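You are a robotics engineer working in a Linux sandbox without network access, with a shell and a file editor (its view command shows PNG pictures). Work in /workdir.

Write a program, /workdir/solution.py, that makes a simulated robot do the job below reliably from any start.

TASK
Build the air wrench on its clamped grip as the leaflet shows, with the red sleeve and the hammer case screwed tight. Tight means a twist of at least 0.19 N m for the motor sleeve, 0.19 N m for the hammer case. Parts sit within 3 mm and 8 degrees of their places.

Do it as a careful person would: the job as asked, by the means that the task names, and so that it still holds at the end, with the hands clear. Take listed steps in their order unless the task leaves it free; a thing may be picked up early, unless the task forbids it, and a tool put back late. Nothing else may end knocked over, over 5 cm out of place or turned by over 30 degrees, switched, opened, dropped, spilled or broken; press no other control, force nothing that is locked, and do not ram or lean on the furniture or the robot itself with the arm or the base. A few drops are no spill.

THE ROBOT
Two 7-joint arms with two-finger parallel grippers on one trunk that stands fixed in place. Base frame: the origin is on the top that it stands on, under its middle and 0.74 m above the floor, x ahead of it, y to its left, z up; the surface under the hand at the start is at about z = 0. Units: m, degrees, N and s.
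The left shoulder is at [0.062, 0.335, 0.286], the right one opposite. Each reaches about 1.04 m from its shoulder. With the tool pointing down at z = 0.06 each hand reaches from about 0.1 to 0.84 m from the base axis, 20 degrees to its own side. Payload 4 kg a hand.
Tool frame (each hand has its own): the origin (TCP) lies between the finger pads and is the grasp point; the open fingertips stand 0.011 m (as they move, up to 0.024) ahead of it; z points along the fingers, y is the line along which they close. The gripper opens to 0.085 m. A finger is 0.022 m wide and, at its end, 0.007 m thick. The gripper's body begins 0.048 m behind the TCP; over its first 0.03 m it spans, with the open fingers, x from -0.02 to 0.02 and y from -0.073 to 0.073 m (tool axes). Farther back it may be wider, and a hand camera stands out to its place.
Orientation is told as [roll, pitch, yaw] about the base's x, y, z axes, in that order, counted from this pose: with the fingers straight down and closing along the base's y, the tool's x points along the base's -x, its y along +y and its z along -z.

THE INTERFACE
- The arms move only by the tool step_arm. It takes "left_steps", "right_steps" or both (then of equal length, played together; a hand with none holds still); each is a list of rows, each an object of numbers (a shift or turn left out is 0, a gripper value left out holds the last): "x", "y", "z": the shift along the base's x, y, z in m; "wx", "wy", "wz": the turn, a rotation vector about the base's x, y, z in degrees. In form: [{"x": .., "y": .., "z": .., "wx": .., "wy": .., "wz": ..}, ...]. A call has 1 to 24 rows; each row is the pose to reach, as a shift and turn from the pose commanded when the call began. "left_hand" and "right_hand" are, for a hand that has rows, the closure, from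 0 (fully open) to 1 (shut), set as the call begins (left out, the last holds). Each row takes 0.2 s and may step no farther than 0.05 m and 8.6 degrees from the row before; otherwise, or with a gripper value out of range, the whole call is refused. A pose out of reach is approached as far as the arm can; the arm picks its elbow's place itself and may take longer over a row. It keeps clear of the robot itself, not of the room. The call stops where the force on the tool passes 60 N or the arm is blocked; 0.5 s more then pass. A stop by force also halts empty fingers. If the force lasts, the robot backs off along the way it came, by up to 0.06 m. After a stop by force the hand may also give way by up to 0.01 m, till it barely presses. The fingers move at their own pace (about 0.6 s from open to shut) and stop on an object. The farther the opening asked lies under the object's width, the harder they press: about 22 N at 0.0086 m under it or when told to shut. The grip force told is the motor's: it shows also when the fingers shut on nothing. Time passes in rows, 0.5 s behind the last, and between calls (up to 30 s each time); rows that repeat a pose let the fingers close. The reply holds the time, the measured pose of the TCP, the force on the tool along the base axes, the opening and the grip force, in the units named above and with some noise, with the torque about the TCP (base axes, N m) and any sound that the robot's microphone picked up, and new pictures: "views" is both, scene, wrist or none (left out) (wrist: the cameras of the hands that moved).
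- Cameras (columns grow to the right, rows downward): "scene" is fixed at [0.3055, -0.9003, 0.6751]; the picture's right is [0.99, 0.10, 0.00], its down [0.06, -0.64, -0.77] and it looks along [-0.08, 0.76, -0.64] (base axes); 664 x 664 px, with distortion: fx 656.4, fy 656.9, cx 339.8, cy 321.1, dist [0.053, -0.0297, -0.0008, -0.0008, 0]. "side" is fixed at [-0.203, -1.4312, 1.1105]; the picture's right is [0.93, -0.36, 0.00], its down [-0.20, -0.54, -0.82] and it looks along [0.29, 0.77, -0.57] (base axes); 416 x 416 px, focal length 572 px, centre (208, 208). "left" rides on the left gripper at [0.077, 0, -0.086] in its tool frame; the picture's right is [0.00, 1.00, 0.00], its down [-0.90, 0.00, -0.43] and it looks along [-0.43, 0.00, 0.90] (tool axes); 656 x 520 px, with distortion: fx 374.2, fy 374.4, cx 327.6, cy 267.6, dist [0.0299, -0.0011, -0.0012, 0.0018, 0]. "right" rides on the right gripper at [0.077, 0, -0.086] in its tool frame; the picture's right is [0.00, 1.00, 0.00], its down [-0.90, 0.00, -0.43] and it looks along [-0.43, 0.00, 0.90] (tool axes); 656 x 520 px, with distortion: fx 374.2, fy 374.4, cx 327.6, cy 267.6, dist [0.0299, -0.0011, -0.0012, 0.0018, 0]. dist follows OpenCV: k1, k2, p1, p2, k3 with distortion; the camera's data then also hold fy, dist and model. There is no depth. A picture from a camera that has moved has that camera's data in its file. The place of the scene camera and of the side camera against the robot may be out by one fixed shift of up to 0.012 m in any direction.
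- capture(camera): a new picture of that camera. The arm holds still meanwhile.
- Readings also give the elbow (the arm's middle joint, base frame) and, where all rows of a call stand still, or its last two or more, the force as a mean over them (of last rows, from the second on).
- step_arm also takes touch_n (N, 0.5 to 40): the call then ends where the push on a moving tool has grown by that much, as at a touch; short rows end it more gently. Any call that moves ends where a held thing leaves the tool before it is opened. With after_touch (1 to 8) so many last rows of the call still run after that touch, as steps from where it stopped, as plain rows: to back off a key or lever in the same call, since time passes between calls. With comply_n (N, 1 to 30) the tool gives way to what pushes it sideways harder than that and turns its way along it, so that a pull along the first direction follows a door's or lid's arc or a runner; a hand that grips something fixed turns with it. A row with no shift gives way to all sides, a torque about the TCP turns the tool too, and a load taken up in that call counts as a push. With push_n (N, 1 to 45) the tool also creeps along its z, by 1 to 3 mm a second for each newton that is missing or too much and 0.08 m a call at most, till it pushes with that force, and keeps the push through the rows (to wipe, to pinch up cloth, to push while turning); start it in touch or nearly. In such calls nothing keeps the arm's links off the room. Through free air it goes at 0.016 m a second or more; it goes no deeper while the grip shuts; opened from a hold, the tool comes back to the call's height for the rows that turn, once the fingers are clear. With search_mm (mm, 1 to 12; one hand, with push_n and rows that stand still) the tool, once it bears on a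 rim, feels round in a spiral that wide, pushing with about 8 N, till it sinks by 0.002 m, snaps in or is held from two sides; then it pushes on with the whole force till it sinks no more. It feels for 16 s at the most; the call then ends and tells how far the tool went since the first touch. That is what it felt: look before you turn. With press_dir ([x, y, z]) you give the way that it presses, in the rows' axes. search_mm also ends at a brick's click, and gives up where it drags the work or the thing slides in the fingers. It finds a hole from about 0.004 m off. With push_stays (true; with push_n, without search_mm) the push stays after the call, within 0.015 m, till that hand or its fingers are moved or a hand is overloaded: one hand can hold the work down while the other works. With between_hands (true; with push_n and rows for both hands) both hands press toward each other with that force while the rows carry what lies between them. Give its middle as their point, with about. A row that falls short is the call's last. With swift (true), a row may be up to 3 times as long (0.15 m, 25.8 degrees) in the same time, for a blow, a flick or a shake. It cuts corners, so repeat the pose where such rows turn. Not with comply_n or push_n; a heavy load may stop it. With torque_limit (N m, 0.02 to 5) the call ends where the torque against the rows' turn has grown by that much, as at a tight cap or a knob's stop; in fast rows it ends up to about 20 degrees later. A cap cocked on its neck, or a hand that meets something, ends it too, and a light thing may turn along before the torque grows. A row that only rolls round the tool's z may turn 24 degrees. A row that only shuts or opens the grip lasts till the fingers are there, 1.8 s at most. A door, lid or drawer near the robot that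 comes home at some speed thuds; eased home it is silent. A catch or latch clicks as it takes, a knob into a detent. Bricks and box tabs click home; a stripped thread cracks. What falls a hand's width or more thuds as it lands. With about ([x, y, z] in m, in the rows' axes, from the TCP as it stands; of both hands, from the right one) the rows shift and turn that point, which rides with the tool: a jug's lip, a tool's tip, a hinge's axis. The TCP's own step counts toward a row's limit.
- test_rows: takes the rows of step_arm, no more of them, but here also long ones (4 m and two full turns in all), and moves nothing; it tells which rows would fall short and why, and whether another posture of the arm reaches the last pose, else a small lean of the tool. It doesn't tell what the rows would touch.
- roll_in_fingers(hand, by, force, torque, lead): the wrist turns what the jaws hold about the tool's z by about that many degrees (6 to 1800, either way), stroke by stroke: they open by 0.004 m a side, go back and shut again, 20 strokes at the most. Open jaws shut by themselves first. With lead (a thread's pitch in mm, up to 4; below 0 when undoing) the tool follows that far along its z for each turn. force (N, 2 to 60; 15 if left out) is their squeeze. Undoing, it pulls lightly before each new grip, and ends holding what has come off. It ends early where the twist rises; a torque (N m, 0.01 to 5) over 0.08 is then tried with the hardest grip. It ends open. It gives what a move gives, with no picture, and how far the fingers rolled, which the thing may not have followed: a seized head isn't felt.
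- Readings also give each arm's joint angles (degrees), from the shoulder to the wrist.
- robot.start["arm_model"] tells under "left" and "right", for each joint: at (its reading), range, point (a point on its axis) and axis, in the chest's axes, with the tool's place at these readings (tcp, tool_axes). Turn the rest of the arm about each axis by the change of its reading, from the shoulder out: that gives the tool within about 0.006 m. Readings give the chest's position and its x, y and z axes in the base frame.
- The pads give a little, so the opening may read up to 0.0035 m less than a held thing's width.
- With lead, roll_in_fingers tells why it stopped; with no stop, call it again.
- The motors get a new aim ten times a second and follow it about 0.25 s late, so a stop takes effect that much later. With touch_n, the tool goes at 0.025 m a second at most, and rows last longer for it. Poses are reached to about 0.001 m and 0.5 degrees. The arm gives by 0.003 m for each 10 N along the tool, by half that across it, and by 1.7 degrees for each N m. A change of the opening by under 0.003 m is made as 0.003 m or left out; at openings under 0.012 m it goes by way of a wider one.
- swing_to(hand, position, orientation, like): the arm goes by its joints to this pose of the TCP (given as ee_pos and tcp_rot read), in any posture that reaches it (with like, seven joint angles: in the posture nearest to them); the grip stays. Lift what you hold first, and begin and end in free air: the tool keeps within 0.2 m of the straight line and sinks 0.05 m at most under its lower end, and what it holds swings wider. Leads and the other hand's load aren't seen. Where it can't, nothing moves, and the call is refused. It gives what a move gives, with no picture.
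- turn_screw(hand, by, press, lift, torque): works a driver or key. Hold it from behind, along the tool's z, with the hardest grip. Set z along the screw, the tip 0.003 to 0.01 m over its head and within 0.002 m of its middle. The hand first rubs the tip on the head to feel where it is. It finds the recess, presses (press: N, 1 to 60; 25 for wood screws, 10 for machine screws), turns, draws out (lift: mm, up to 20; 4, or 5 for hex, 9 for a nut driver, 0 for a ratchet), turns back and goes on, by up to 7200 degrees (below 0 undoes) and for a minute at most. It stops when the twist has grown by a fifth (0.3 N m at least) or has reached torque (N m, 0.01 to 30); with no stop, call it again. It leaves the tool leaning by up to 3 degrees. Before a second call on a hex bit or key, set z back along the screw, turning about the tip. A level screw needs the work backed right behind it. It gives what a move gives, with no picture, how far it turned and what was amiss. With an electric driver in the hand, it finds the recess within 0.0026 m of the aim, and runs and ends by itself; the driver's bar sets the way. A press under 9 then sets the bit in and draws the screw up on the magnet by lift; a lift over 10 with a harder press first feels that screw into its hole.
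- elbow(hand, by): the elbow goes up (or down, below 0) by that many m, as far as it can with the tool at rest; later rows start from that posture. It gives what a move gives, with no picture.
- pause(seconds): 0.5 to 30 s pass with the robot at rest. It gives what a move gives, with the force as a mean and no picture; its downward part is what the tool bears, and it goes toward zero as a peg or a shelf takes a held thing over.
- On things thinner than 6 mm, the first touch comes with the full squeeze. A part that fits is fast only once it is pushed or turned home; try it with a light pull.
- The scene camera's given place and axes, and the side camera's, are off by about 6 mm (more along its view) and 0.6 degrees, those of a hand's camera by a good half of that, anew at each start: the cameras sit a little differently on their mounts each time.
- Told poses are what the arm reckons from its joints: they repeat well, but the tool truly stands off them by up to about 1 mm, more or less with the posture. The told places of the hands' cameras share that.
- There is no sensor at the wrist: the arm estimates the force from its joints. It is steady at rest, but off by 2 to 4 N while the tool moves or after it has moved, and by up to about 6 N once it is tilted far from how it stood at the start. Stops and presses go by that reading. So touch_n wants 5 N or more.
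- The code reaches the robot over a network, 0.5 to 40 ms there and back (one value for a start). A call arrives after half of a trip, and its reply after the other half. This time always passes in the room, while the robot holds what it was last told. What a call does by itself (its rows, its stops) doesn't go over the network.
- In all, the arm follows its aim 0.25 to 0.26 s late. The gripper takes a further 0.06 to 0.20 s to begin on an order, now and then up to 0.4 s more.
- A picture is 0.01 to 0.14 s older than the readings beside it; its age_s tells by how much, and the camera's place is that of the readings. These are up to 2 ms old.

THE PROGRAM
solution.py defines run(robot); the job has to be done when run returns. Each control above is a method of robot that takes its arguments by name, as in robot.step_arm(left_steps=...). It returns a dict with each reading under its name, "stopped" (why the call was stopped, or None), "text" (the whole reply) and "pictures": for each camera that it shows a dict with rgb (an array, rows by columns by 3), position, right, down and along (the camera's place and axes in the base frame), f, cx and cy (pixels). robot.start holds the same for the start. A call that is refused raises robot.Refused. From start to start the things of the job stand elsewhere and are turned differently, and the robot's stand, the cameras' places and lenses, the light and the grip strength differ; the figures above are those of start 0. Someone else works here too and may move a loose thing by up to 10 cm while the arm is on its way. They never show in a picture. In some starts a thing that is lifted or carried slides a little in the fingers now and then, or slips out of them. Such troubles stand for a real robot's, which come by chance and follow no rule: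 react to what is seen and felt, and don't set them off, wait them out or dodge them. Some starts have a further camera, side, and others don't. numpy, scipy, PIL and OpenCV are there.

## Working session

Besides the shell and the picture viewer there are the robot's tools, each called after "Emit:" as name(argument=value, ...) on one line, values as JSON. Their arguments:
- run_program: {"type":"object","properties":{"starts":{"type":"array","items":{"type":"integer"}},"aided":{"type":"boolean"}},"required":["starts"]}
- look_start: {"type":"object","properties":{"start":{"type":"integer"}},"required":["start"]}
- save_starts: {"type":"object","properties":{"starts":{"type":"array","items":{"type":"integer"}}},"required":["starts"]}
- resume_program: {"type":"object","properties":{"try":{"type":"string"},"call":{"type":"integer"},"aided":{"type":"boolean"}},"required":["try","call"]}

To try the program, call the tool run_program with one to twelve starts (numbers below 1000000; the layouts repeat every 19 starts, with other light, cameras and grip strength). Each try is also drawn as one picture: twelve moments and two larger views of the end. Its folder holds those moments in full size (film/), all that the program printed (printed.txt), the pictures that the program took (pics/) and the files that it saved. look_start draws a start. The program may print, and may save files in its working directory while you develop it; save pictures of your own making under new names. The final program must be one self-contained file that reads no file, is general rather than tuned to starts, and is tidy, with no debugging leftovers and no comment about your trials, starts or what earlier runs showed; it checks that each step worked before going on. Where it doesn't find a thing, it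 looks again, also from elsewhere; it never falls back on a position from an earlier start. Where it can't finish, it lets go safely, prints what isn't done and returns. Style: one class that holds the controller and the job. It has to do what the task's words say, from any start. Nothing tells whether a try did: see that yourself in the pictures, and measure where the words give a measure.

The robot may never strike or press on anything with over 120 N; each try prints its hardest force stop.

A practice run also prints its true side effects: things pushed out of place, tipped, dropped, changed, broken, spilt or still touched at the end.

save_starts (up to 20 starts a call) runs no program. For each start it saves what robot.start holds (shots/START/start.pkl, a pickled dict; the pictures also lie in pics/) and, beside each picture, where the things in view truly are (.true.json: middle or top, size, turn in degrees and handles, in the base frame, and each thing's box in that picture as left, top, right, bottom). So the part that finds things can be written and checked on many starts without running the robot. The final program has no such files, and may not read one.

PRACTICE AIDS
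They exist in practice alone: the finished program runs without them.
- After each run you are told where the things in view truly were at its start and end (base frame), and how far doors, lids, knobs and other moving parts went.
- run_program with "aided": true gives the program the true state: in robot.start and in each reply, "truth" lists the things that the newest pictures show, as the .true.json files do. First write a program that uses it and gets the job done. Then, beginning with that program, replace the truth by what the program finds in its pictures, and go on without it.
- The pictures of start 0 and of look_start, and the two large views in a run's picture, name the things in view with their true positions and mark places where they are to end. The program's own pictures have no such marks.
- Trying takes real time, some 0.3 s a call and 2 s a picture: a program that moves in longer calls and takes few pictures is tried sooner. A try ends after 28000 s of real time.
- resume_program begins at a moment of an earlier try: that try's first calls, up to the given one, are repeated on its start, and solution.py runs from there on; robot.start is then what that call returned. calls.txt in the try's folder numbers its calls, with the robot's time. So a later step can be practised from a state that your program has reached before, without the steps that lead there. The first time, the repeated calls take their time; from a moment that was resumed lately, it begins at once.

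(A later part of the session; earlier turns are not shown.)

```bash
cd /workdir; cat src/20_class.py src/30_vision.py
```

```text
class Builder:
    """The controller and the job. InterruptedError ends one attempt, RuntimeError the whole job."""

    def __init__(self, robot):
        self.robot, self.state = robot, robot.start
        self.arm = {hand: self.read_arm(hand) for hand in HANDS}
        self.aim = {hand: self.pose(hand) for hand in HANDS}
        self.mount = {hand: inv(self.pose(hand)) @ self.told_camera(robot.start["pictures"][hand])
                      for hand in HANDS}
        self.bench = -0.0006
        self.room = np.zeros(MAP_SHAPE, np.float32)
        self.wood = np.zeros(MAP_SHAPE, np.uint8)
        self.grip = {}
        self.parts = []
        self.steps = leaflet()
        self.held = None
        self.rest = {"left": self.station(0.4, 0.26), "right": self.station(0.4, -0.52)}
        self.parked = set()
        self.trail = None
        self.phantoms = []

    def log(self, *words):  #D
        def show(w):  #D
            if isinstance(w, np.ndarray): return "[" + " ".join("%.1f" % x for x in w.ravel()) + "]"  #D
            return "%.2f" % w if isinstance(w, float) else str(w)  #D
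        with open("log.txt", "a") as f: print("%.0f" % self.state["time"], *map(show, words), file=f)  #D
  #D
    # ------------------------------------------------------------ the arms

    def pose(self, hand):
        R = Rotation.from_euler("xyz", self.state[hand + "_tcp_rot"], degrees=True).as_matrix()
        return frame(self.state[hand + "_ee_pos"], R @ DOWN)

    def width(self, hand):
        return self.state[hand + "_gripper_width"]

    def joints(self, hand):
        return np.array([self.state[hand + "_joint angles"]])

    def read_arm(self, hand):
        model = self.state["arm_model"][hand]
        arm = record(at=np.array(model["at"]), range=np.array(model["range"]), axes=unit(np.array(model["axis"])),
                     points=np.vstack([model["point"], model["tcp"]]) + self.state["chest position"],
                     tool=np.array(model["tool_axes"]).T)
        points, axes, tool = (value[0] for value in self.chain(arm, np.zeros((1, 7))))
        arm.signs, arm.upright = np.round(axes.sum(1)), tool[:3, :3]
        arm.shoulder, arm.lengths = np.r_[points[0, :2], points[1, 2]], np.diff(points[1::2, 2])
        return arm

    @staticmethod
    def chain(arm, joints):
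        """The joints' places and axes and the tool's pose, for rows of joint angles."""
        R, points, axes = np.tile(np.eye(3), (len(joints), 1, 1)), [np.tile(arm.points[0], (len(joints), 1))], []
        for j, axis in enumerate(arm.axes):
            axes.append(R @ axis)
            R = R @ turn(axis, joints[:, j] - arm.at[j])
            points.append(points[-1] + R @ (arm.points[j + 1] - arm.points[j]))
        return np.stack(points, 1), np.stack(axes, 1), frame(points[-1], R @ arm.tool)

    def postures(self, hand, tools):
        """Joint angles with the elbow up for these tool poses, and the degrees left to the nearest limit."""
        arm = self.arm[hand]
        upper, fore, wrist = arm.lengths
        reach = tools[:, :3, 3] - wrist * tools[:, :3, 2] - arm.shoulder
        length = norm(reach, axis=1)
        bend = np.arccos(np.clip((length ** 2 - upper ** 2 - fore ** 2) / (2 * upper * fore), -1, 1))
        lean = np.arccos(reach[:, 2] / length) - np.arctan2(fore * np.sin(bend), upper + fore * np.cos(bend))
        heading, lean, bend = np.degrees([np.arctan2(reach[:, 1], reach[:, 0]), lean, bend])
        M = np.swapaxes(turn(Z, heading) @ turn(Y, lean + bend), 1, 2) @ tools[:, :3, :3] @ arm.upright.T
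        hand_joints = np.degrees(np.c_[np.arctan2(M[:, 1, 2], M[:, 0, 2]), np.arccos(np.clip(M[:, 2, 2], -1, 1)),
                                       np.arctan2(M[:, 2, 1], -M[:, 2, 0])])
        flipped = abs(hand_joints[:, 0]) > 110
        hand_joints[flipped] = hand_joints[flipped] * [1, -1, 1] + [180, 0, 180]
        joints = wrap(np.c_[heading, lean, 0 * lean, bend, hand_joints] * arm.signs)
        spare = np.minimum(joints - arm.range[:, 0], arm.range[:, 1] - joints) * [1, 1, 1, 2, 1, 1, 0.6]
        return joints, np.minimum(spare.min(1), bend - 20)

    def links(self, hand, joints):
        """Points along the arm from above the shoulder to the palm, for rows of joint angles."""
        points = self.chain(self.arm[hand], joints)[0]
        return np.stack([points[:, j] + share * (points[:, j + 2] - points[:, j])
                         for j, shares in ((1, (0.4, 0.55, 0.7, 0.85)), (3, (0, 0.2, 0.4, 0.6, 0.8)),
                                           (5, (0, 0.2, 0.4, 0.6, 0.8))) for share in shares], 1)

    # --------------------------------------------------------------- moving

    @staticmethod
    def between(A, B, stride):
        shift, twist = B[:3, 3] - A[:3, 3], rotvec(B[:3, :3] @ A[:3, :3].T)
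        count = max(1, math.ceil(norm(shift) / stride), math.ceil(norm(twist) / 8))
        return [twisted(A, np.r_[shift, twist] * (k + 1) / count) for k in range(count)]

    def rows(self, hand, poses):
        A = self.aim[hand]
        return [dict(zip(("x", "y", "z", "wx", "wy", "wz"),
                         map(float, np.r_[T[:3, 3] - A[:3, 3], rotvec(T[:3, :3] @ A[:3, :3].T)]))) for T in poses]

    def move(self, hand, goal, stride=0.04, opening=None, **options):
        """Goes straight to a pose, by so much a row; whether a touch ended it early."""
        poses = self.between(self.aim[hand], goal, stride)
        if opening is not None:
            options[hand + "_hand"] = float(np.clip(1 - opening / 0.085, 0, 1))
        for first in range(0, len(poses), 24):
            start, part = self.aim[hand], poses[first:first + 24]
            self.state = self.robot.step_arm(**{hand + "_steps": self.rows(hand, part)}, **options)
            if self.state["stopped"] and "on the row's line" in self.state["text"]:
                way = part[-1][:3, 3] - start[:3, 3]
                share = (self.pose(hand)[:3, 3] - start[:3, 3]) @ way / (way @ way + 1e-12)
                self.aim[hand] = shifted(part[-1], (np.clip(share, 0, 1) - 1) * way)
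                self.check_hold()
                return True
            self.check_arrival(hand, part[-1])
        return False

    def check_arrival(self, hand, goal):
        stopped, here = self.state["stopped"], self.pose(hand)
        short = norm(here[:3, 3] - goal[:3, 3]) > 0.008 or norm(rotvec(here[:3, :3] @ goal[:3, :3].T)) > 3
        self.aim[hand] = here if stopped or short else goal
        self.parked.discard(hand)
        if stopped or short: self.log("STOP", hand, (stopped or "")[:90], (here[:3, 3] - goal[:3, 3]) / MM, here[:3, 3] / MM, "" if stopped else self.state["text"][-400:])  #D
        self.check_hold()
        if stopped or short:
            raise InterruptedError(f"the {hand} arm was held up")

    def check_hold(self):
        """Gives the held part up as lost when the fingers no longer stand as wide as it is."""
        held = self.held
        if held and not -min(0.005, 0.7 * held.width) < self.width(held.hand) - held.width < 0.0025:
            self.held, self.trail = None, apply(self.pose(held.hand) @ held.T, Z * held.sort.height / 2)
            self.log("LOST", held.sort.name, self.width(held.hand) / MM, self.trail / MM)  #D
            raise InterruptedError(f"the {held.sort.name} is not in the fingers")

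    def nudge(self, hand, by, **options):
        return self.move(hand, shifted(self.aim[hand], by), **options)

    def trim(self, hand, goal, within):
        """Corrects the aim till the tool reads this near to the goal across the vertical."""
        for _ in range(3):
            miss = (goal[:3, 3] - self.pose(hand)[:3, 3]) * [1, 1, 0]
            self.log("    trim", miss[:2] / MM, rotvec(goal[:3, :3] @ self.pose(hand)[:3, :3].T))  #D
            if norm(miss) < within:
                break
            self.nudge(hand, miss)

    def swing(self, hand, goal, joints=None, splits=3):
        """Goes to a pose by the joints; a swing that is refused is made in halves."""
        joints = self.postures(hand, goal[None])[0] if joints is None else joints
        orientation = Rotation.from_matrix(goal[:3, :3] @ DOWN).as_euler("xyz", degrees=True)
        before, t0 = self.joints(hand), self.state["time"]  #D
        try:
            self.state = self.robot.swing_to(hand=hand, position=goal[:3, 3].tolist(),
                                             orientation=orientation.tolist(), like=joints[0].tolist())
        except self.robot.Refused as refusal:
            self.log("REFUSED", refusal, self.joints(hand), joints)  #D
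            if not splits:
                raise InterruptedError(f"the {hand} arm finds no way") from refusal
            middle = (self.joints(hand) + joints) / 2
            self.swing(hand, self.chain(self.arm[hand], middle)[2][0], middle, splits - 1)
            self.swing(hand, goal, joints, splits - 1)
        else:
            self.log("    swing", hand, abs(self.joints(hand) - before).max(), self.state["time"] - t0, self.joints(hand), abs(self.joints(hand) - joints).max())  #D
            self.check_arrival(hand, goal)

    def route(self, hand, start, goal):
        """The least raised ends between which a swing clears all that is known, and whether it does."""
        points = [finger_skin(self.width(hand), self.width(hand))[::3], HAND_SKIN[::2]]
        if self.held and self.held.hand == hand:
            points.append(apply(self.held.T, self.held.sort.skin[::9]))
        heights = self.heights()
        tall = heights * (heights > 0.31)
        ceiling = np.maximum(grown(heights - tall, 0.02).clip(0.04, None) + 0.02, grown(tall, 0.004))
        options = []
        for lifts in sorted(product((0, 0.03, 0.06, 0.1, 0.15, 0.21, 0.28), repeat=2), key=sum):
            ends = np.array([shifted(T, Z * lift) for T, lift in zip((start, goal), lifts)])
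            joints, spare = self.postures(hand, ends)
            swept = apply(self.chain(self.arm[hand], np.linspace(*joints, 40))[2], np.vstack(points))
            fouls = (swept[..., 2] < ceiling[cells_of(swept)]).sum() + 1000 * ((spare < 2) & np.array(lifts, bool)).sum()
            options.append((fouls, ends))
            if not fouls:
                break
        fouls, ends = min(options, key=lambda option: option[0])
        return ends, not fouls

    def cross(self, hand, goal, opening=None):
        """Goes up, across and down to a pose; by way of the open bench where the direct way isn't clear."""
        ends, clear = self.route(hand, self.aim[hand], goal)
        stops = [goal]
        if not clear:
            self.log("  DETOUR")  #D
            stops.insert(0, self.station(0.42, 0.45 * (self.arm[hand].shoulder[1] + goal[1, 3]) / 2, 0.38))
        for stop in stops:
            if not clear:
                ends, _ = self.route(hand, self.aim[hand], stop)
            if ends[0][2, 3] > self.aim[hand][2, 3] + 0.002:
                self.move(hand, ends[0], 0.025)
            self.swing(hand, ends[1])
        if ends[1][2, 3] > goal[2, 3] + 0.002 or opening:
            self.move(hand, goal, 0.025, opening)

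    def travel(self, hand, goal, opening=None):
        self.park(other_than(hand))
        self.cross(hand, goal, opening)

    @staticmethod
    def station(x, y, z=0.4, pitch=0):
        """The tool's pose that puts its camera at this place."""
        return frame([x, y, z], turn(Y, pitch) @ turn(Z, 180) @ DOWN) @ frame([-0.077, 0, 0.086])

    def park(self, hand):
        if hand not in self.parked:
            self.cross(hand, self.rest[hand])
            self.parked.add(hand)

    def look(self, hand):
        reply = self.robot.capture(camera=hand)
        self.state = {**self.state, **reply}
        idle = other_than(hand)
        arm = self.links(idle, self.joints(idle))[0]
        view = self.make_view(reply["pictures"][hand], hand, self.pose(hand), self.width(hand),
                              np.vstack([STAND, np.c_[arm, np.full(len(arm), 0.06)]]))
        self.save(view)  #D
        return view

    def save(self, view):  #D
        import pickle  #D
        self.shots = getattr(self, "shots", 0) + 1  #D
        self.log("    look", self.shots)  #D
        keep = {k: getattr(view, k) for k in ("hand", "tool", "width", "focal", "centre", "dist")}  #D
        with open("views.pkl", "ab") as f:  #D
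            pickle.dump(dict(keep, n=self.shots, truth=self.state.get('truth'), mount=dict(self.mount), grip=dict(self.grip), bench=self.bench,  #D
                             held=self.held and (self.held.sort.name, self.held.T),  #D
                             parts=[(p.sort.name, '', p.T) for p in self.parts], room=self.shots == 15 and (self.room, self.wood),  #D
                             stack=[(s.sort.name, s.seat) for s in self.steps if s.done],  #D
                             jpg=cv2.imencode(".jpg", view.soft, [1, 97, cv2.IMWRITE_JPEG_SAMPLING_FACTOR, cv2.IMWRITE_JPEG_SAMPLING_FACTOR_444])[1]), f)  #D
  #D
    # -------------------------------------------------------------- pictures

    def make_view(self, picture, hand, tool, width, balls=()):
        """A picture with its lens, the hand's pose, and a mask of what the robot doesn't cover."""
        view = record(hand=hand, tool=tool, width=width, edges=None, labels=None,
                      soft=cv2.GaussianBlur(np.ascontiguousarray(picture["rgb"]), (0, 0), 0.6),
                      focal=np.array([picture["f"], picture.get("fy", picture["f"])]),
                      centre=np.array([picture["cx"], picture["cy"]]),
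                      dist=np.array(picture.get("dist", np.zeros(5))))
        view.free = np.ones(view.soft.shape[:2], np.uint8)
        for hull in finger_hulls(width):
            self.blank(view, view.free, apply(tool, hull))
        view.free = cv2.erode(view.free, np.ones((7, 7), np.uint8), borderValue=0)
        view.clear = view.free.copy()
        sphere = unit(np.array(list(product((-1, 0, 1), repeat=3))))
        camera = self.camera(view)
        for ball in balls:
            if (ball[:3] - camera[:3, 3]) @ camera[:3, 2] > 2 * ball[3]:
                self.blank(view, view.clear, ball[:3] + 1.1 * ball[3] * sphere)
        return view

    def blank(self, view, mask, points):
        outline = self.project(view, points).clip(-3000, 3000).astype(np.int32)
        cv2.fillConvexPoly(mask, cv2.convexHull(outline), 0)

    @staticmethod
    def told_camera(picture):
        u, _, vt = np.linalg.svd(np.c_[picture["right"], picture["down"], picture["along"]])
        return frame(picture["position"], u @ vt)

    def camera(self, view):
        return view.tool @ self.mount[view.hand]

    def project(self, view, points):
        seen = apply(inv(self.camera(view)), points)
        depth = np.maximum(seen[..., 2], 1e-3)
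        x, y = seen[..., 0] / depth, seen[..., 1] / depth
        k1, k2, p1, p2, k3 = view.dist
        r = np.minimum(x * x + y * y, 3)
        gain = 1 + r * (k1 + r * (k2 + r * k3))
        return np.stack([x * gain + 2 * p1 * x * y + p2 * (r + 2 * x * x),
                         y * gain + p1 * (r + 2 * y * y) + 2 * p2 * x * y], -1) * view.focal + view.centre

    def outline(self, view, body, T, screens=(), on_hand=False):
        """The edges of a body that a view shows: points, pixels and normals in the picture."""
        eye = self.camera(view)[:3, 3]
        local_eye = apply(inv(T), eye)
        samples = np.vstack([body.edges] + [flanks(side, local_eye) for side in body.sides])
        samples = samples[~hidden(body.tubes, samples[:, :3], local_eye)]
        points = apply(T, samples[:, :3])
        uv = self.project(view, points)
        tangent = self.project(view, points + 1e-4 * samples[:, 3:] @ T[:3, :3].T) - uv
        keep = norm(tangent, axis=1) > 0.25 * np.median(norm(tangent, axis=1)) if len(uv) else []
        if len(uv) and not on_hand:
            keep &= sample(view.clear, uv[None], cv2.INTER_NEAREST)[0] > 0
        for other, place in screens:
            keep &= ~hidden(other.tubes, apply(inv(place), points), apply(inv(place), eye))
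        return points[keep], uv[keep], unit(tangent[keep])[:, ::-1] * [1, -1]

    @staticmethod
    def find_edges(view, uv, normal, reach):
        """Offset (pixels) along each normal to the nearest clear edge, and how clear it is."""
        steps = np.arange(-reach - 1, reach + 1.01, 0.5)
        across = uv[:, None] + steps[None, :, None] * normal[:, None]
        aside = (normal[:, ::-1] * [1, -1])[:, None]
        profile = sum(sample(view.soft, across + k * aside).astype(np.float32) for k in (-1, 0, 1)) / 3
        slope = norm(profile[:, 2:] - profile[:, :-2], axis=2)
        contrast = slope / (profile[:, 1:-1].mean(2) + 25)
        steps = steps[1:-1]
        peak = (slope[:, 1:-1] >= slope[:, 2:]) & (slope[:, 1:-1] > slope[:, :-2])
        merit = peak * np.sqrt(contrast[:, 1:-1]) * np.exp(-(steps[1:-1] / reach) ** 2)
        row, best = np.arange(len(uv)), merit.argmax(1) + 1
        a, b, c = (slope[row, best + k] for k in (-1, 0, 1))
        found = merit.max(1) > 0
        offset = steps[best] + 0.25 * (a - c) / np.minimum(a - 2 * b + c, -1e-6)
        return offset * found, np.clip(contrast[row, best] / 0.1 - 0.15, 0, 1) * found

    @staticmethod
    def edge_maps(view):
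        """Edge strength in eight directions, less the local clutter."""
        if view.edges is None:
            dx, dy = (cv2.Sobel(view.soft, cv2.CV_32F, *order, scale=0.125) for order in ((1, 0), (0, 1)))
            level = view.soft.mean(2, dtype=np.float32) + 25
            maps = []
            for a in np.arange(8) * np.pi / 8:
                c, s = math.cos(a), math.sin(a)
                net = (norm(dx * c + dy * s, axis=2) - 0.8 * norm(dy * c - dx * s, axis=2)) / level
                strength = cv2.GaussianBlur(np.sqrt(np.clip(net / 0.16 - 0.08, 0, 1)), (0, 0), 0.7)
                maps.append(((strength - 0.7 * cv2.blur(strength, (13, 13))) * 127).astype(np.int8))
            view.edges = np.array(maps)
        return view.edges

    def edge_votes(self, view, uv, normal):
        """Summed edge strength for an outline at many trial places (uv: trials x points x 2)."""
        maps = self.edge_maps(view)
        way = np.round(np.arctan2(normal[:, 1], normal[:, 0]) / np.pi * 8).astype(int) % 8
        column = np.round(uv[..., 0]).astype(int).clip(0, maps.shape[2] - 1)
        row = np.round(uv[..., 1]).astype(int).clip(0, maps.shape[1] - 1)
        return maps[way, row, column].sum(-1) / 127

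    def best_shift(self, view, body, T, span):
        """The shift in the picture (pixels) that lays a body's outline or light face best."""
        steps = np.arange(-span, span + 1)
        shifts = np.stack(np.meshgrid(steps, steps), -1).reshape(-1, 1, 2)
        if hasattr(body, "light"):
            level = np.log(view.soft.mean(2, dtype=np.float32) + 5)
            light, dark = (sample(level, self.project(view, apply(T, spots)) + shifts)
                           for spots in (body.light, body.dark))
            votes = light.mean(1) - dark.mean(1) - light.std(1)
        else:
            _, uv, normal = self.outline(view, body, T)
            votes = self.edge_votes(view, uv + shifts, normal)
        return shifts[votes.argmax(), 0]

    def edge_rows(self, view, body, T, reach, screens=(), span=0, on_hand=False):
        """Linearised edge offsets by a twist of the body (base axes) and of the camera's mount."""
        points, uv, normal = self.outline(view, body, T, screens, on_hand)
        if len(uv) < 4:
            return np.zeros((0, 6)), np.zeros((0, 6)), np.zeros(0), np.zeros(0)
        shift = self.best_shift(view, body, T, span) if span else np.zeros(2)
        offset, weight = self.find_edges(view, uv + shift, normal, reach)
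        camera = self.camera(view)
        seen = apply(inv(camera), points)
        gain = normal * view.focal / seen[:, 2:]
        gain = np.c_[gain, -(gain * seen[:, :2]).sum(1) / seen[:, 2]]
        world = gain @ camera[:3, :3].T
        by_body = np.c_[world, np.cross(points - T[:3, 3], world) * np.pi / 180]
        by_mount = -np.c_[gain, np.cross(seen, gain) * np.pi / 180]
        return by_body, by_mount, offset + normal @ shift, weight

    def fit_mount(self, hand, views, grip):
        """Fits the camera's mount to its own finger pads and to the grip seen at several rolls."""
        spread = np.r_[0.01, 0.01, 0.003, 0.2, 0.2, 5, [0.004] * 3, [0.5] * 3, [0.0001] * 3 * len(views)]
        state = np.zeros(len(spread))
        rounds = [(reach, span, 0.0) for reach, span in ((3, 50), (2, 10), (2, 4), (2, 0), (2, 0))]
        rounds += [(reach, span, 0.2) for reach, span in ((3, 22), (3, 5), (3, 0), (2, 0), (2, 0),
                                                          (1.5, 0), (1.5, 0), (1.5, 0))]
        for reach, span, trust in rounds:
            blocks = []
            for k, view in enumerate(views):
                for pad in PADS:
                    _, by_mount, offset, weight = self.edge_rows(
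                        view, pad, view.tool, reach, span=0 if trust else span, on_hand=True)
                    J = np.zeros((len(offset), len(state)))
                    J[:, 6:12] = by_mount
                    blocks.append((J, offset, weight))
                if trust:
                    own = slice(12 + 3 * k, 15 + 3 * k)
                    by_body, by_mount, offset, weight = self.edge_rows(
                        view, GRIP, shifted(grip, (state * spread)[own]), reach, span=span)
                    J = np.zeros((len(offset), len(state)))
                    J[:, :6], J[:, 6:12], J[:, own] = by_body, by_mount, by_body[:, :3]
                    blocks.append((J, offset, weight * trust))
            J, offset, weight = (np.concatenate(column) for column in zip(*blocks))
            step = robust_step(J * spread, offset, weight, state, 0.3 * reach + 0.5 * span)
            state += step
            grip = twisted(grip, (step * spread)[:6])
            self.mount[hand] = self.mount[hand] @ twisted(np.eye(4), (step * spread)[6:12])
        return grip, np.median(abs(offset[weight > 0.05]))

    def fit(self, body, T, views, spread, reaches=(3, 2, 2, 1.5, 1.5), axes=np.eye(3), screens=()):
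        """Moves a body till its edges lie on those of the pictures; spread bounds the six freedoms."""
        basis = np.kron(np.eye(2), axes) * spread
        state = np.zeros(6)
        for reach in reaches:
            rows = [self.edge_rows(view, body, T, reach, screens) for view in views]
            J, _, offset, weight = (np.concatenate(column) for column in zip(*rows))
            step = robust_step(J @ basis, offset, weight, state, 0.3 * reach)
            state += step
            T = twisted(T, basis @ step)
        match = weight * np.exp(-(offset - J @ basis @ step) ** 2)
        return T, match.sum() / (len(match) + 3)

    def align(self, body, T, views, span, pitch, screens=()):
        """Tries the body on a grid of level shifts; the best place and its score."""
        steps = np.arange(-round(span / pitch), round(span / pitch) + 1) * pitch
        shifts = np.stack(np.meshgrid(steps, steps, 0), -1).reshape(-1, 3)
        votes, count = np.zeros(len(shifts)), 10
        for view in views:
            points, uv, normal = self.outline(view, body, T, screens)
            if len(uv):
                middle = points.mean(0)
                moved = self.project(view, middle + shifts) - self.project(view, middle)
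                votes += self.edge_votes(view, uv + moved[:, None], normal)
                count += len(uv)
        return shifted(T, shifts[votes.argmax()]), votes.max() / count

    def score(self, body, T, views, screens=()):
        """How well the pictures' edges bear out a body at this pose."""
        return self.align(body, T, views, 0, 1, screens)[1]
```

```bash
cd /workdir; cat src/32_find.py src/40_plan.py
```

```text
    # ------------------------------------------------------- finding things

    @staticmethod
    def labels(view):
        """The material of each pixel, judged against the bench's own colour in this picture."""
        if view.labels is None:
            level = np.log(view.soft.astype(np.float32) + 4)
            colour = level[..., ::2] - level[..., 1:2]
            some = colour[::4, ::4][view.clear[::4, ::4] > 0]
            green = -some.sum(1)
            bench = np.median(some[green >= np.percentile(green, 75)], 0)
            for _ in range(5):
                distance = norm(some - bench, axis=1)
                bench = np.median(some[distance <= max(0.08, distance.min())], 0)
            red, blue = (colour - bench).transpose(2, 0, 1)
            view.labels = np.argmin([(red - a) ** 2 + (blue - b) ** 2 for a, b in MATERIALS.values()],
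                                    0).astype(np.uint8)
        return view.labels

    def material(self, view, names):
        return np.array([name in names for name in MATERIALS], np.uint8)[self.labels(view)]

    def from_above(self, view, images, z):
        """Pictures laid onto the map of the bench, as if all they show were at this height."""
        rows, columns = ((np.arange(n // 8) * 8 + 3.5) * CELL for n in MAP_SHAPE)
        grid = np.stack(np.broadcast_arrays(rows[:, None] + MAP_ORIGIN[0], columns + MAP_ORIGIN[1], z), -1)
        uv = cv2.resize(self.project(view, grid).clip(-2000, 2000).astype(np.float32), MAP_SHAPE[::-1])
        return [sample(image.astype(np.float32), uv) for image in images]

    def coverage(self, views, names, z):
        """On the map: the share of the views that show these materials there, and how many views."""
        shown, seen = sum(
            np.array(self.from_above(view, [self.material(view, names) & view.clear, view.clear], z))
            for view in views)
        return shown / (seen + 0.1), seen

    @staticmethod
    def stencils(sort, way):
        """For each heading: weights on the map's cells, for the part's patch and against its border."""
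        reach = math.ceil((norm(apply(way.T, sort.skin)[:, :2], axis=1).max() + 0.008) / CELL)
        radius = np.hypot(*np.mgrid[-reach:reach + 1, -reach:reach + 1]) * CELL / MM
        if way.ring:
            outer, inner = way.ring
            patch = (radius <= outer) & (radius >= inner)
            border = (radius > outer + 2) & (radius < outer + 7) | (radius < inner - 3)
            yield 0, patch / patch.sum() - 0.8 * border / border.sum()
            return
        for heading in range(0, 360, 15):
            patch = np.zeros(radius.shape, np.uint8)
            cells = np.round(apply(spin(heading) @ way.T, sort.skin * [0.85, 0.85, 1]) / CELL).astype(int)
            patch[cells[:, 0] + reach, cells[:, 1] + reach] = 1
            border = grown(patch, 0.008) - grown(patch, 0.002)
            yield heading, patch / patch.sum() - 0.6 * border / border.sum()

    def patches(self, views, sort, way, floor, allowed, count):
        """Poses on a floor at which a part's coloured patch stands out, the likeliest first."""
        share = self.coverage(views, way.material.split(), floor + way.level)[0].astype(np.float32)
        merit, headings = np.zeros(MAP_SHAPE, np.float32), np.zeros(MAP_SHAPE)
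        for heading, stencil in self.stencils(sort, way):
            match = cv2.filter2D(share, -1, stencil) * allowed
            headings[match > merit] = heading
            merit = np.maximum(merit, match)
        found = []
        while len(found) < count and merit.max() > 0.2:
            cell = np.unravel_index(merit.argmax(), merit.shape)
            spot = frame([*(MAP_ORIGIN + np.array(cell) * CELL), floor])
            found.append(record(sort=sort, T=spot @ spin(headings[cell]) @ way.T, merit=merit[cell],
                                failures=[], laid_out=False))
            cv2.circle(merit, (int(cell[1]), int(cell[0])), len(stencil) // 2, 0, -1)
        return found

    def views_of(self, views, point):
        """The three nearest views that show a point."""
        showing = [view for view in views
                   if sample(view.clear, self.project(view, point)[None, None], cv2.INTER_NEAREST)[0, 0]]
        return sorted(showing, key=lambda view: norm(self.camera(view)[:3, 3] - point))[:3]

    def screens_for(self, part):
        """What may hide a part: the work, and the rack that a vane stands in."""
        screens = self.stack("left")
        if part.sort is VANE and part.T[2, 2] > 0.98 and self.wood[cells_of(part.T[:3, 3])]:
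            screens.append((record(tubes=[tube(100, -10, 20)]), frame([*part.T[:2, 3], 0])))
        return screens

    def settle(self, part, views, span, turns, loose=False):
        """Fits a part's place and heading, and if loose its height and lean; the pose and its score."""
        sort, screens = part.sort, self.screens_for(part)
        trials = [self.align(sort, turned(part.T, turn(Z, degrees), middle_of(part)), views, span,
                             max(span / 12, 0.4 * MM), screens) for degrees in turns]
        spread = [0.003, 0.003, 0.002 * loose, 5 * loose, 5 * loose, 5 * (len(turns) > 1)]
        T, _ = self.fit(sort, max(trials, key=lambda trial: trial[1])[0], views, spread, screens=screens)
        return T, self.score(sort, T, views, screens)

    @staticmethod
    def turns_for(part, within):
        """The turns about the vertical to try for a part whose heading is known within so many degrees."""
        if not upright(part):
            turns = np.arange(0, 360, 4 if part.sort.height > 0.035 else 9)
            return turns[abs(wrap(turns, 180)) <= within]
        turns = np.unique(np.arange(-9, 9) * part.sort.period / 18)
        return turns[abs(turns) <= within]

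    def floors(self, sort, way, everywhere):
        """The levels on which a part may rest, each with its area of the map."""
        work = relief(apply(self.grip["left"], GRIP.skin))
        bench = (self.bench, (self.room == 0) & (work == 0))
        if sort is VANE and way.ring:
            return [(self.bench + 0.003, self.wood)] + [bench] * everywhere
        if way in sort.leanings:
            bench = (self.bench, (self.room < 0.03) & (work < 0.02))
        return [bench] + [(self.bench + 0.02, self.wood), (self.bench + 0.007, (work > 0) & (work < 0.009))] * everywhere

    def candidates(self, sort, ways, within, views, area, count, everywhere):
        found = []
        for way in ways:
            for floor, allowed in self.floors(sort, way, everywhere):
                for part in self.patches(views, sort, way, floor, area * allowed, count) if (area * allowed).any() else []:
                    showing = self.views_of(views, middle_of(part))
                    if len(showing) > everywhere:
                        loose = way in sort.leanings
                        span = 0.006 + 0.1 * sort.height * (not way.ring)
                        part.T, score = self.settle(part, showing, span, self.turns_for(part, 90 if way.ring else within), loose)
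                        part.score = score - 0.05 * loose
                        found.append(part)
        return found

    def find_grip(self, views):
        """The grip's pose, from its blue plate and then from its edges."""
        blue = (self.coverage(views, ["blue"], 0.007)[0] > 0.5).astype(np.uint8)
        best = (None, 0.12)
        for blob in cv2.findContours(grown(blue, 0.006), cv2.RETR_EXTERNAL, cv2.CHAIN_APPROX_SIMPLE)[0]:
            box = cv2.boxPoints(cv2.minAreaRect(blob))[:, ::-1] * CELL + MAP_ORIGIN
            short, long = sorted((box[1] - box[0], box[2] - box[1]), key=norm)
            if norm(short) > 0.07 and 0.13 < norm(long) < 0.3:
                for end, degrees in product((0, 180), range(-6, 7)):
                    T = frame([*box.mean(0), 0.001]) @ spin(bearing_of(long) + end) @ frame([-0.052, 0, 0])
                    trial = self.align(GRIP, T @ spin(degrees), self.views_of(views, T[:3, 3]), 0.02, 0.001)
                    best = max(best, trial, key=lambda pair: pair[1])
        return best[0]

    def map_room(self, views):
        """Heights of all that isn't a part of the job: racks, walls, and bulky or unseen things."""
        share, seen = self.coverage(views, ["bench"], 0.005)
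        taken = share * seen < 0.5
        taken[grown(relief(apply(self.grip["left"], GRIP.skin)) > 0, 0.012) > 0] = False
        for points in map(points_of, self.parts):
            taken[grown(relief(points) > 0, 0.012 + 0.25 * points[:, 2].max()) > 0] = False
        wood = opened(self.coverage(views, ["wood"], 0.02)[0] > 0.5, 0.002)
        self.wood = opened(1 - opened(1 - wood, 0.014), 0.012)
        for part in self.parts:
            if part.sort is BRONZE:
                self.wood[around(middle_of(part), 0.029) > 0] = 0
        self.wood = opened(self.wood, 0.01)
        large = grown(opened(taken, 0.05), 0.03) & taken
        bulky = large | grown(opened(self.wood, 0.036), 0.004)
        wall = opened(self.coverage(views, ["wall"], 0.0)[0] > 0.5, 0.012) & bulky
        slope = 1.8 * CELL * cv2.distanceTransform(large, cv2.DIST_L2, 3)
        self.room = np.max([0.012 * (opened(taken, 0.002) & grown(self.wood, 0.02)), 0.021 * self.wood,
                            bulky * np.minimum(0.08 + slope, 0.3), wall]
                           + [around(ball, ball[3]) * (ball[2] + ball[3]) for ball in STAND], 0).astype(np.float32)

    def wanted(self):
        """The sorts that are still to be built in and whose place isn't known."""
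        sorts = [step.sort for step in self.steps if not step.done]
        for part in self.parts + [self.held] * bool(self.held):
            if part.sort in sorts:
                sorts.remove(part.sort)
        return sorts

    def admit(self, found, least):
        """Adds those candidates to the parts that are wanted, well borne out, and not in another's place."""
        for part in sorted(found, key=lambda part: -part.score - 0.3 * part.merit):
            refuted = sum(phantom.sort is part.sort and norm(middle_of(phantom) - middle_of(part)) < 0.004
                          and abs(phantom.T[:3, 2] @ part.T[:3, 2]) > 0.98 for phantom in self.phantoms) > 1
            if (part.sort in self.wanted() and part.score > least and part.merit > 0.3 and not refuted
                    and not any(overlap(part, other) for other in self.parts)):
                self.parts.append(part)
                if self.trail is not None: self.log("  FOUND", part.sort.name, part.score, part.merit, middle_of(part) / MM, math.degrees(math.acos(np.clip(part.T[2, 2], -1, 1))))  #D

    def find_parts(self, views, area, tumbled=False):
        """Looks for the wanted sorts in an area: as they usually rest, or in every way if they may have tumbled."""
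        area = area * (grown(self.room, 0.012) < 0.05)
        for sort in KINDS:
            found = []
            rounds = [(sort.usual, 12, 0.26), (sort.usual, 90, 0.19)]
            if tumbled:
                rounds = [(sort.ways, 90, 0.33), (sort.leanings, 20 if sort.height > 2 * sort.radius else 90, 0.22)]
            for ways, within, least in rounds:
                if sort in self.wanted():
                    free = area * (relief(np.vstack([np.zeros((1, 3)), *map(points_of, self.parts)])) == 0)
                    spare = 1 if sort.radius > 0.015 or tumbled else 4
                    found += self.candidates(sort, ways, within, views, free, self.wanted().count(sort) + spare, tumbled)
                    self.admit(found, least)

    # ------------------------------------------------------------- planning

    def stack(self, hand):
        """The grip and what is built on it, as this hand sees their places."""
        grip = self.grip[hand]
        return [(GRIP, grip)] + [(step.sort, grip @ step.seat) for step in self.steps if step.done]

    def heights(self, without=None, work=None):
        """The map of heights, without one part; work stands in for the grip and what is built on it."""
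        if work is None:
            work = self.stack("left") if self.grip else []
        points = [points_of(part) for part in self.parts if part is not without]
        return np.maximum(self.room, relief(np.vstack([np.zeros((1, 3))] + points + [apply(T, b.skin) for b, T in work])))

    @staticmethod
    def obstacles(heights, floor=0.0):
        """The heights over a floor, with growing margins (mm) around them."""
        heights = heights * (heights > floor + 0.003)
        maps = {margin: grown(heights, margin * MM) for margin in (0, 2, 5, 10, 18)}
        return record(maps=maps, coarse=cv2.dilate(maps[18], np.ones((41, 41), np.uint8)), floor=floor)

    @staticmethod
    def leaning(degrees):
        """The cost of a tool that leans so far."""
        return np.where(degrees < 56, degrees / 15 + (degrees / 55) ** 4, np.inf)

    def crowding(self, tools, fingers, obstacles):
        """How far each pose leans and how little room it leaves, coming from above; infinite where there is none."""
        lean = np.degrees(np.arccos(np.clip(-tools[:, 2, 2], -1, 1)))
        skew = abs(tools[:, 2, 1])
        cost = np.where(skew < 0.52, self.leaning(lean) - 0.8 * tools[:, 2, 0] + 8 * skew, np.inf)
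        for points, penalties in ((fingers, {0: np.inf, 2: 3, 5: 1.5, 10: 0.4}), (HAND_SKIN, {5: np.inf, 10: 2, 18: 0.7})):
            live = np.flatnonzero(np.isfinite(cost))
            placed = apply(tools[live], points)
            cells = cells_of(placed)
            for margin, penalty in penalties.items():
                under = obstacles.maps[margin][cells]
                least = np.where((under > 0) | (points is HAND_SKIN), under + 0.6 * margin * MM, obstacles.floor - 0.001)
                cost[live[(placed[..., 2] < least).any(1)]] += penalty
        return cost

    def strain(self, hand, tools, cost, obstacles):
        """Adds how hard the arm reaches each pose, and one above it; infinite where it can't."""
        idle = other_than(hand)
        idle = self.links(idle, self.postures(idle, self.rest[idle][None])[0])[0]
        cost = cost.copy()
        for height in (0.1, 0):
            live = np.isfinite(cost)
            if live.any():
                joints, spare = self.postures(hand, shifted(tools[live], Z * height))
                links = self.links(hand, joints)
                apart = norm(links[:, :, None] - idle, axis=3).min((1, 2))
                low = (links[:, :10, 2] - 0.05 < obstacles.coarse[cells_of(links[:, :10])]).any(1)
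                cost[live] += np.where((spare < 4) | (apart < 0.12) | low, np.inf, abs(joints[:, 6]) / 600
                                       + np.maximum(0, 25 - spare) / 25 + np.maximum(0, 0.18 - apart) * 40)
        return cost

    @staticmethod
    def way_out(tools):
        """The steepest direction in which the jaws come off a part."""
        return unit(Z - tools[..., :3, 1] * tools[..., 2:3, 1])

    def tools_for(self, part, T, grip, chosen, floor):
        """Tool poses for some grasps of a hold, with the fingertips over the floor; and which of them grip well."""
        tip = fingertip(grip.width)
        tools = T @ frame(grip.centre, grip.R[chosen])
        along = np.clip(grip.grasps[chosen, 2] * MM + np.clip(tools[:, 2, 0] / 0.7, -1, 1) * 0.006, -0.0085, 0.0085)
        tools = tools @ frame(np.c_[along, 0 * along, 0 * along + grip.depth - tip])
        lowest = (tools[:, 2, 3] + tip * tools[:, 2, 2] - 0.011 * abs(tools[:, 2, 0])
                  - (grip.width / 2 + 0.014) * abs(tools[:, 2, 1]))
        out = self.way_out(tools)
        tools = shifted(tools, out * (np.maximum(0, floor + 0.0008 - lowest) / out[:, 2].clip(0.1))[:, None])
        centre = apply(inv(tools), apply(T, grip.centre)[None])[:, 0]
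        bite = np.minimum(tip - centre[:, 2], 0.011 - abs(centre[:, 0]))
        body = np.vstack([finger_skin(grip.width + 0.006, grip.width)[::2], HAND_SKIN[HAND_SKIN[:, 2] > -0.065]])
        fouls = inside(part.sort.tubes, apply(inv(T) @ tools, body)).any(1)
        return tools, (bite > -0.0005) & ~fouls

    def picks(self, part, obstacles, holds, penalty):
        """The ways to take a part, the easiest first; penalty tells the extra cost of each pitch."""
        sort, found = part.sort, []
        poses = [part.T] + [part.T @ frame(Z * sort.height, turn(Y, 180))] * sort.reversible
        for T, grip in product(poses, holds):
            extra = penalty(abs(grip.grasps[:, 1])) + abs(grip.grasps[:, 2]) / 6
            chosen = np.flatnonzero(np.isfinite(extra) & (T[2, :3] @ grip.R[..., 2].T < -0.54)
                                    & (abs(T[2, :3] @ grip.R[..., 1].T) < 0.52))
            if not len(chosen):
                continue
            tools, sound = self.tools_for(part, T, grip, chosen, points_of(part)[:, 2].min())
            openings = np.clip(grip.width + np.array([0.013, 0.008, 0.0045]), 0.013, 0.085)
            costs = np.array([self.crowding(tools, finger_skin(opening, grip.width), obstacles) + tightness
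                              for opening, tightness in zip(openings, (0, 0.8, 2))])
            overhang = norm((apply(T, grip.centre) - middle_of(part))[:2]) / 0.008
            base = np.where(sound, costs.min(0) + extra[chosen] + overhang, np.inf)
            for hand in HANDS:
                cost = self.strain(hand, tools, base, obstacles) + 0.2 * (hand in self.parked)
                for failed_hand, R in part.failures:
                    cost += 4 * (failed_hand == hand) * (np.einsum("nij,ij->n", tools[:, :3, :3], R) > 2.8)
                found += [record(hand=hand, T=inv(tools[k]) @ T, offset=inv(part.T) @ tools[k], hold=grip,
                                 grasp=grip.grasps[chosen[k]], opening=openings[costs[:, k].argmin()],
                                 cost=cost[k], target=None) for k in np.flatnonzero(np.isfinite(cost))]
        return sorted(found, key=lambda pick: pick.cost)

    def best_seat(self, held, step, obstacles):
        """Of the turns in which a held part may go in, the easiest: its cost and the turn."""
        turns = spin(np.arange(0, 360, step.sort.period or 10))
        local = shifted(step.seat, Z * (step.free - step.seat[2, 3])) @ turns @ inv(held.T)
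        across = np.degrees(np.arccos(np.clip(abs(local[:, 0, 1]), 0, 1)))
        fits = (across < step.across + 3) & (norm(local[:, :2, 3], axis=1) >= step.outside)
        tools = self.grip[held.hand] @ local
        width = held.hold.width
        cost = self.crowding(tools, finger_skin(width + 0.008, width), obstacles) + across / 30 * (step.across < 90)
        cost = self.strain(held.hand, tools, np.where(fits, cost, np.inf), obstacles)
        return cost.min(), turns[cost.argmin()]

    def direct_pick(self, part, step, scene):
        """The easiest pick from which the part can go straight in, if there is one."""
        seats, best = {}, record(cost=np.inf)
        for pick in self.picks(part, scene.bench, step.sort.holds[:1],
                               lambda pitch: np.where(np.isin(pitch, step.pitches), 0, np.inf)):
            if pick.cost < best.cost and not (step.lead and pick.grasp[2]):
                key = pick.hand, pick.grasp[0] % (step.sort.period or 10), *pick.grasp[1:]
                if key not in seats:
                    seats[key] = self.best_seat(pick, step, scene.grip)[0]
                pick.cost += seats[key]
                best = min(best, pick, key=lambda option: option.cost)
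        return best if np.isfinite(best.cost) else None

    def free_places(self, held, sort, way, obstacles):
        """Poses in which a held part can be set down on the open bench, the easiest first."""
        hand, width = held.hand, held.hold.width
        room = cv2.distanceTransform((obstacles.maps[0] == 0).astype(np.uint8), cv2.DIST_L2, 3) * CELL
        spots = np.mgrid[0.12:0.56:0.02, -0.46:0.47:0.02].reshape(2, -1).T
        room = room[cells_of(spots)] - norm(apply(way.T, sort.skin)[:, :2], axis=1).max()
        reach, to_work = (norm(spots - point[:2], axis=1) for point in (self.arm[hand].shoulder, self.grip[hand][:, 3]))
        merit = 30 * np.minimum(room, 0.07) - 6 * np.maximum(abs(reach - 0.42), 0.08) - 3 * abs(to_work - 0.17)
        merit[(room < 0.012) | (to_work < 0.11)] = -np.inf
        rolled = way.T @ spin(np.arange(0, 360, 360 if way.ring else 5 if sort.rolls else 180))
        skews = abs((rolled @ inv(held.T))[:, 2, 1])
        rolled = rolled[skews < skews.min() + 0.02]
        poses, merits = [], []
        while len(merits) < 8 and np.isfinite(merit.max()):
            spot = spots[merit.argmax()]
            poses.append(np.vstack([frame([*spot, self.bench]) @ spin(yaw) @ rolled for yaw in range(0, 360, 20)]))
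            merits.append(np.full(len(poses[-1]), merit.max()))
            merit[norm(spots - spot, axis=1) < 0.07] = -np.inf
        if not poses:
            return []
        poses = np.vstack(poses)
        tools = poses @ inv(held.T)
        cost = self.crowding(tools, finger_skin(min(0.085, width + 0.008), width), obstacles) - np.concatenate(merits)
        cost = self.strain(hand, tools, cost, obstacles)
        return [record(sort=sort, T=poses[k], failures=[], laid_out=True) for k in np.argsort(cost) if np.isfinite(cost[k])]

    @staticmethod
    def stations(sort):
        """The ways in which a part is set down, from the nearest to its seat to the farthest."""
        return [min(ways, key=lambda way: way.tilt) for tilt in (0, 90, 180)
                for ways in [[way for way in sort.ways if abs(way.tilt - tilt) < 30]] if ways]

    def transfer(self, part, way, scene, sequel):
        """A pick that takes a part to rest in this way on the open bench, where its sequel is easiest."""
        tried = set()
        for pick in self.picks(part, scene.bench, part.sort.holds, lambda pitch: self.leaning(abs(pitch - way.tilt))):
            key = pick.hand, pick.hold.identity, pick.grasp[1]
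            if len(tried) < 8 and key not in tried:
                tried.add(key)
                least = np.inf
                for rank, target in enumerate(self.free_places(pick, part.sort, way, scene.open)[:40:5]):
                    following = sequel(target) if least > 3 + 0.3 * rank else None
                    if following and following.cost + 0.3 * rank < least:
                        least, pick.target = following.cost + 0.3 * rank, target
                if pick.target:
                    return pick
        return None

    def plan(self, part, step, scene, stops):
        """A pick after which the part goes in with so many stops on the bench; its target is the first stop."""
        if not stops:
            return self.direct_pick(part, step, scene)
        later = record(bench=scene.open, open=scene.open, grip=scene.grip)
        return self.transfer(part, self.stations(part.sort)[stops - 1], scene,
                             lambda target: self.plan(target, step, later, stops - 1))

    def scene_for(self, part):
        heights = self.heights(part)
        return record(bench=self.obstacles(heights, points_of(part)[:, 2].min()), open=self.obstacles(heights, self.bench),
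                      grip=self.obstacles(self.heights(part, self.stack("left")[:1]) * self.off_axis()))

    def off_axis(self):
        """The map's cells that the work doesn't cover."""
        return 1 - around(self.grip["left"][:3, 3], 0.033)

    def best_plan(self, part, step):
        """The plan with the fewest stops, unless one more stop is much easier."""
        scene, best = self.scene_for(part), None
        for stops in range(len(self.stations(part.sort)) + 1):
            if best and (best.cost < 9 + 3 * stops or part.laid_out and len(part.failures) < 2):
                break
            pick = self.plan(part, step, scene, stops)
            if pick:
                pick.cost += 3 * stops
                best = pick if not best or pick.cost < best.cost else best
        return best

    def clearing(self, part):
        """A pick that takes a part out of the way, if there is one."""
        scene = self.scene_for(part)
        picks = (self.transfer(part, way, scene, lambda _: record(cost=0)) for way in self.stations(part.sort))
        return next(filter(None, picks), None)
```

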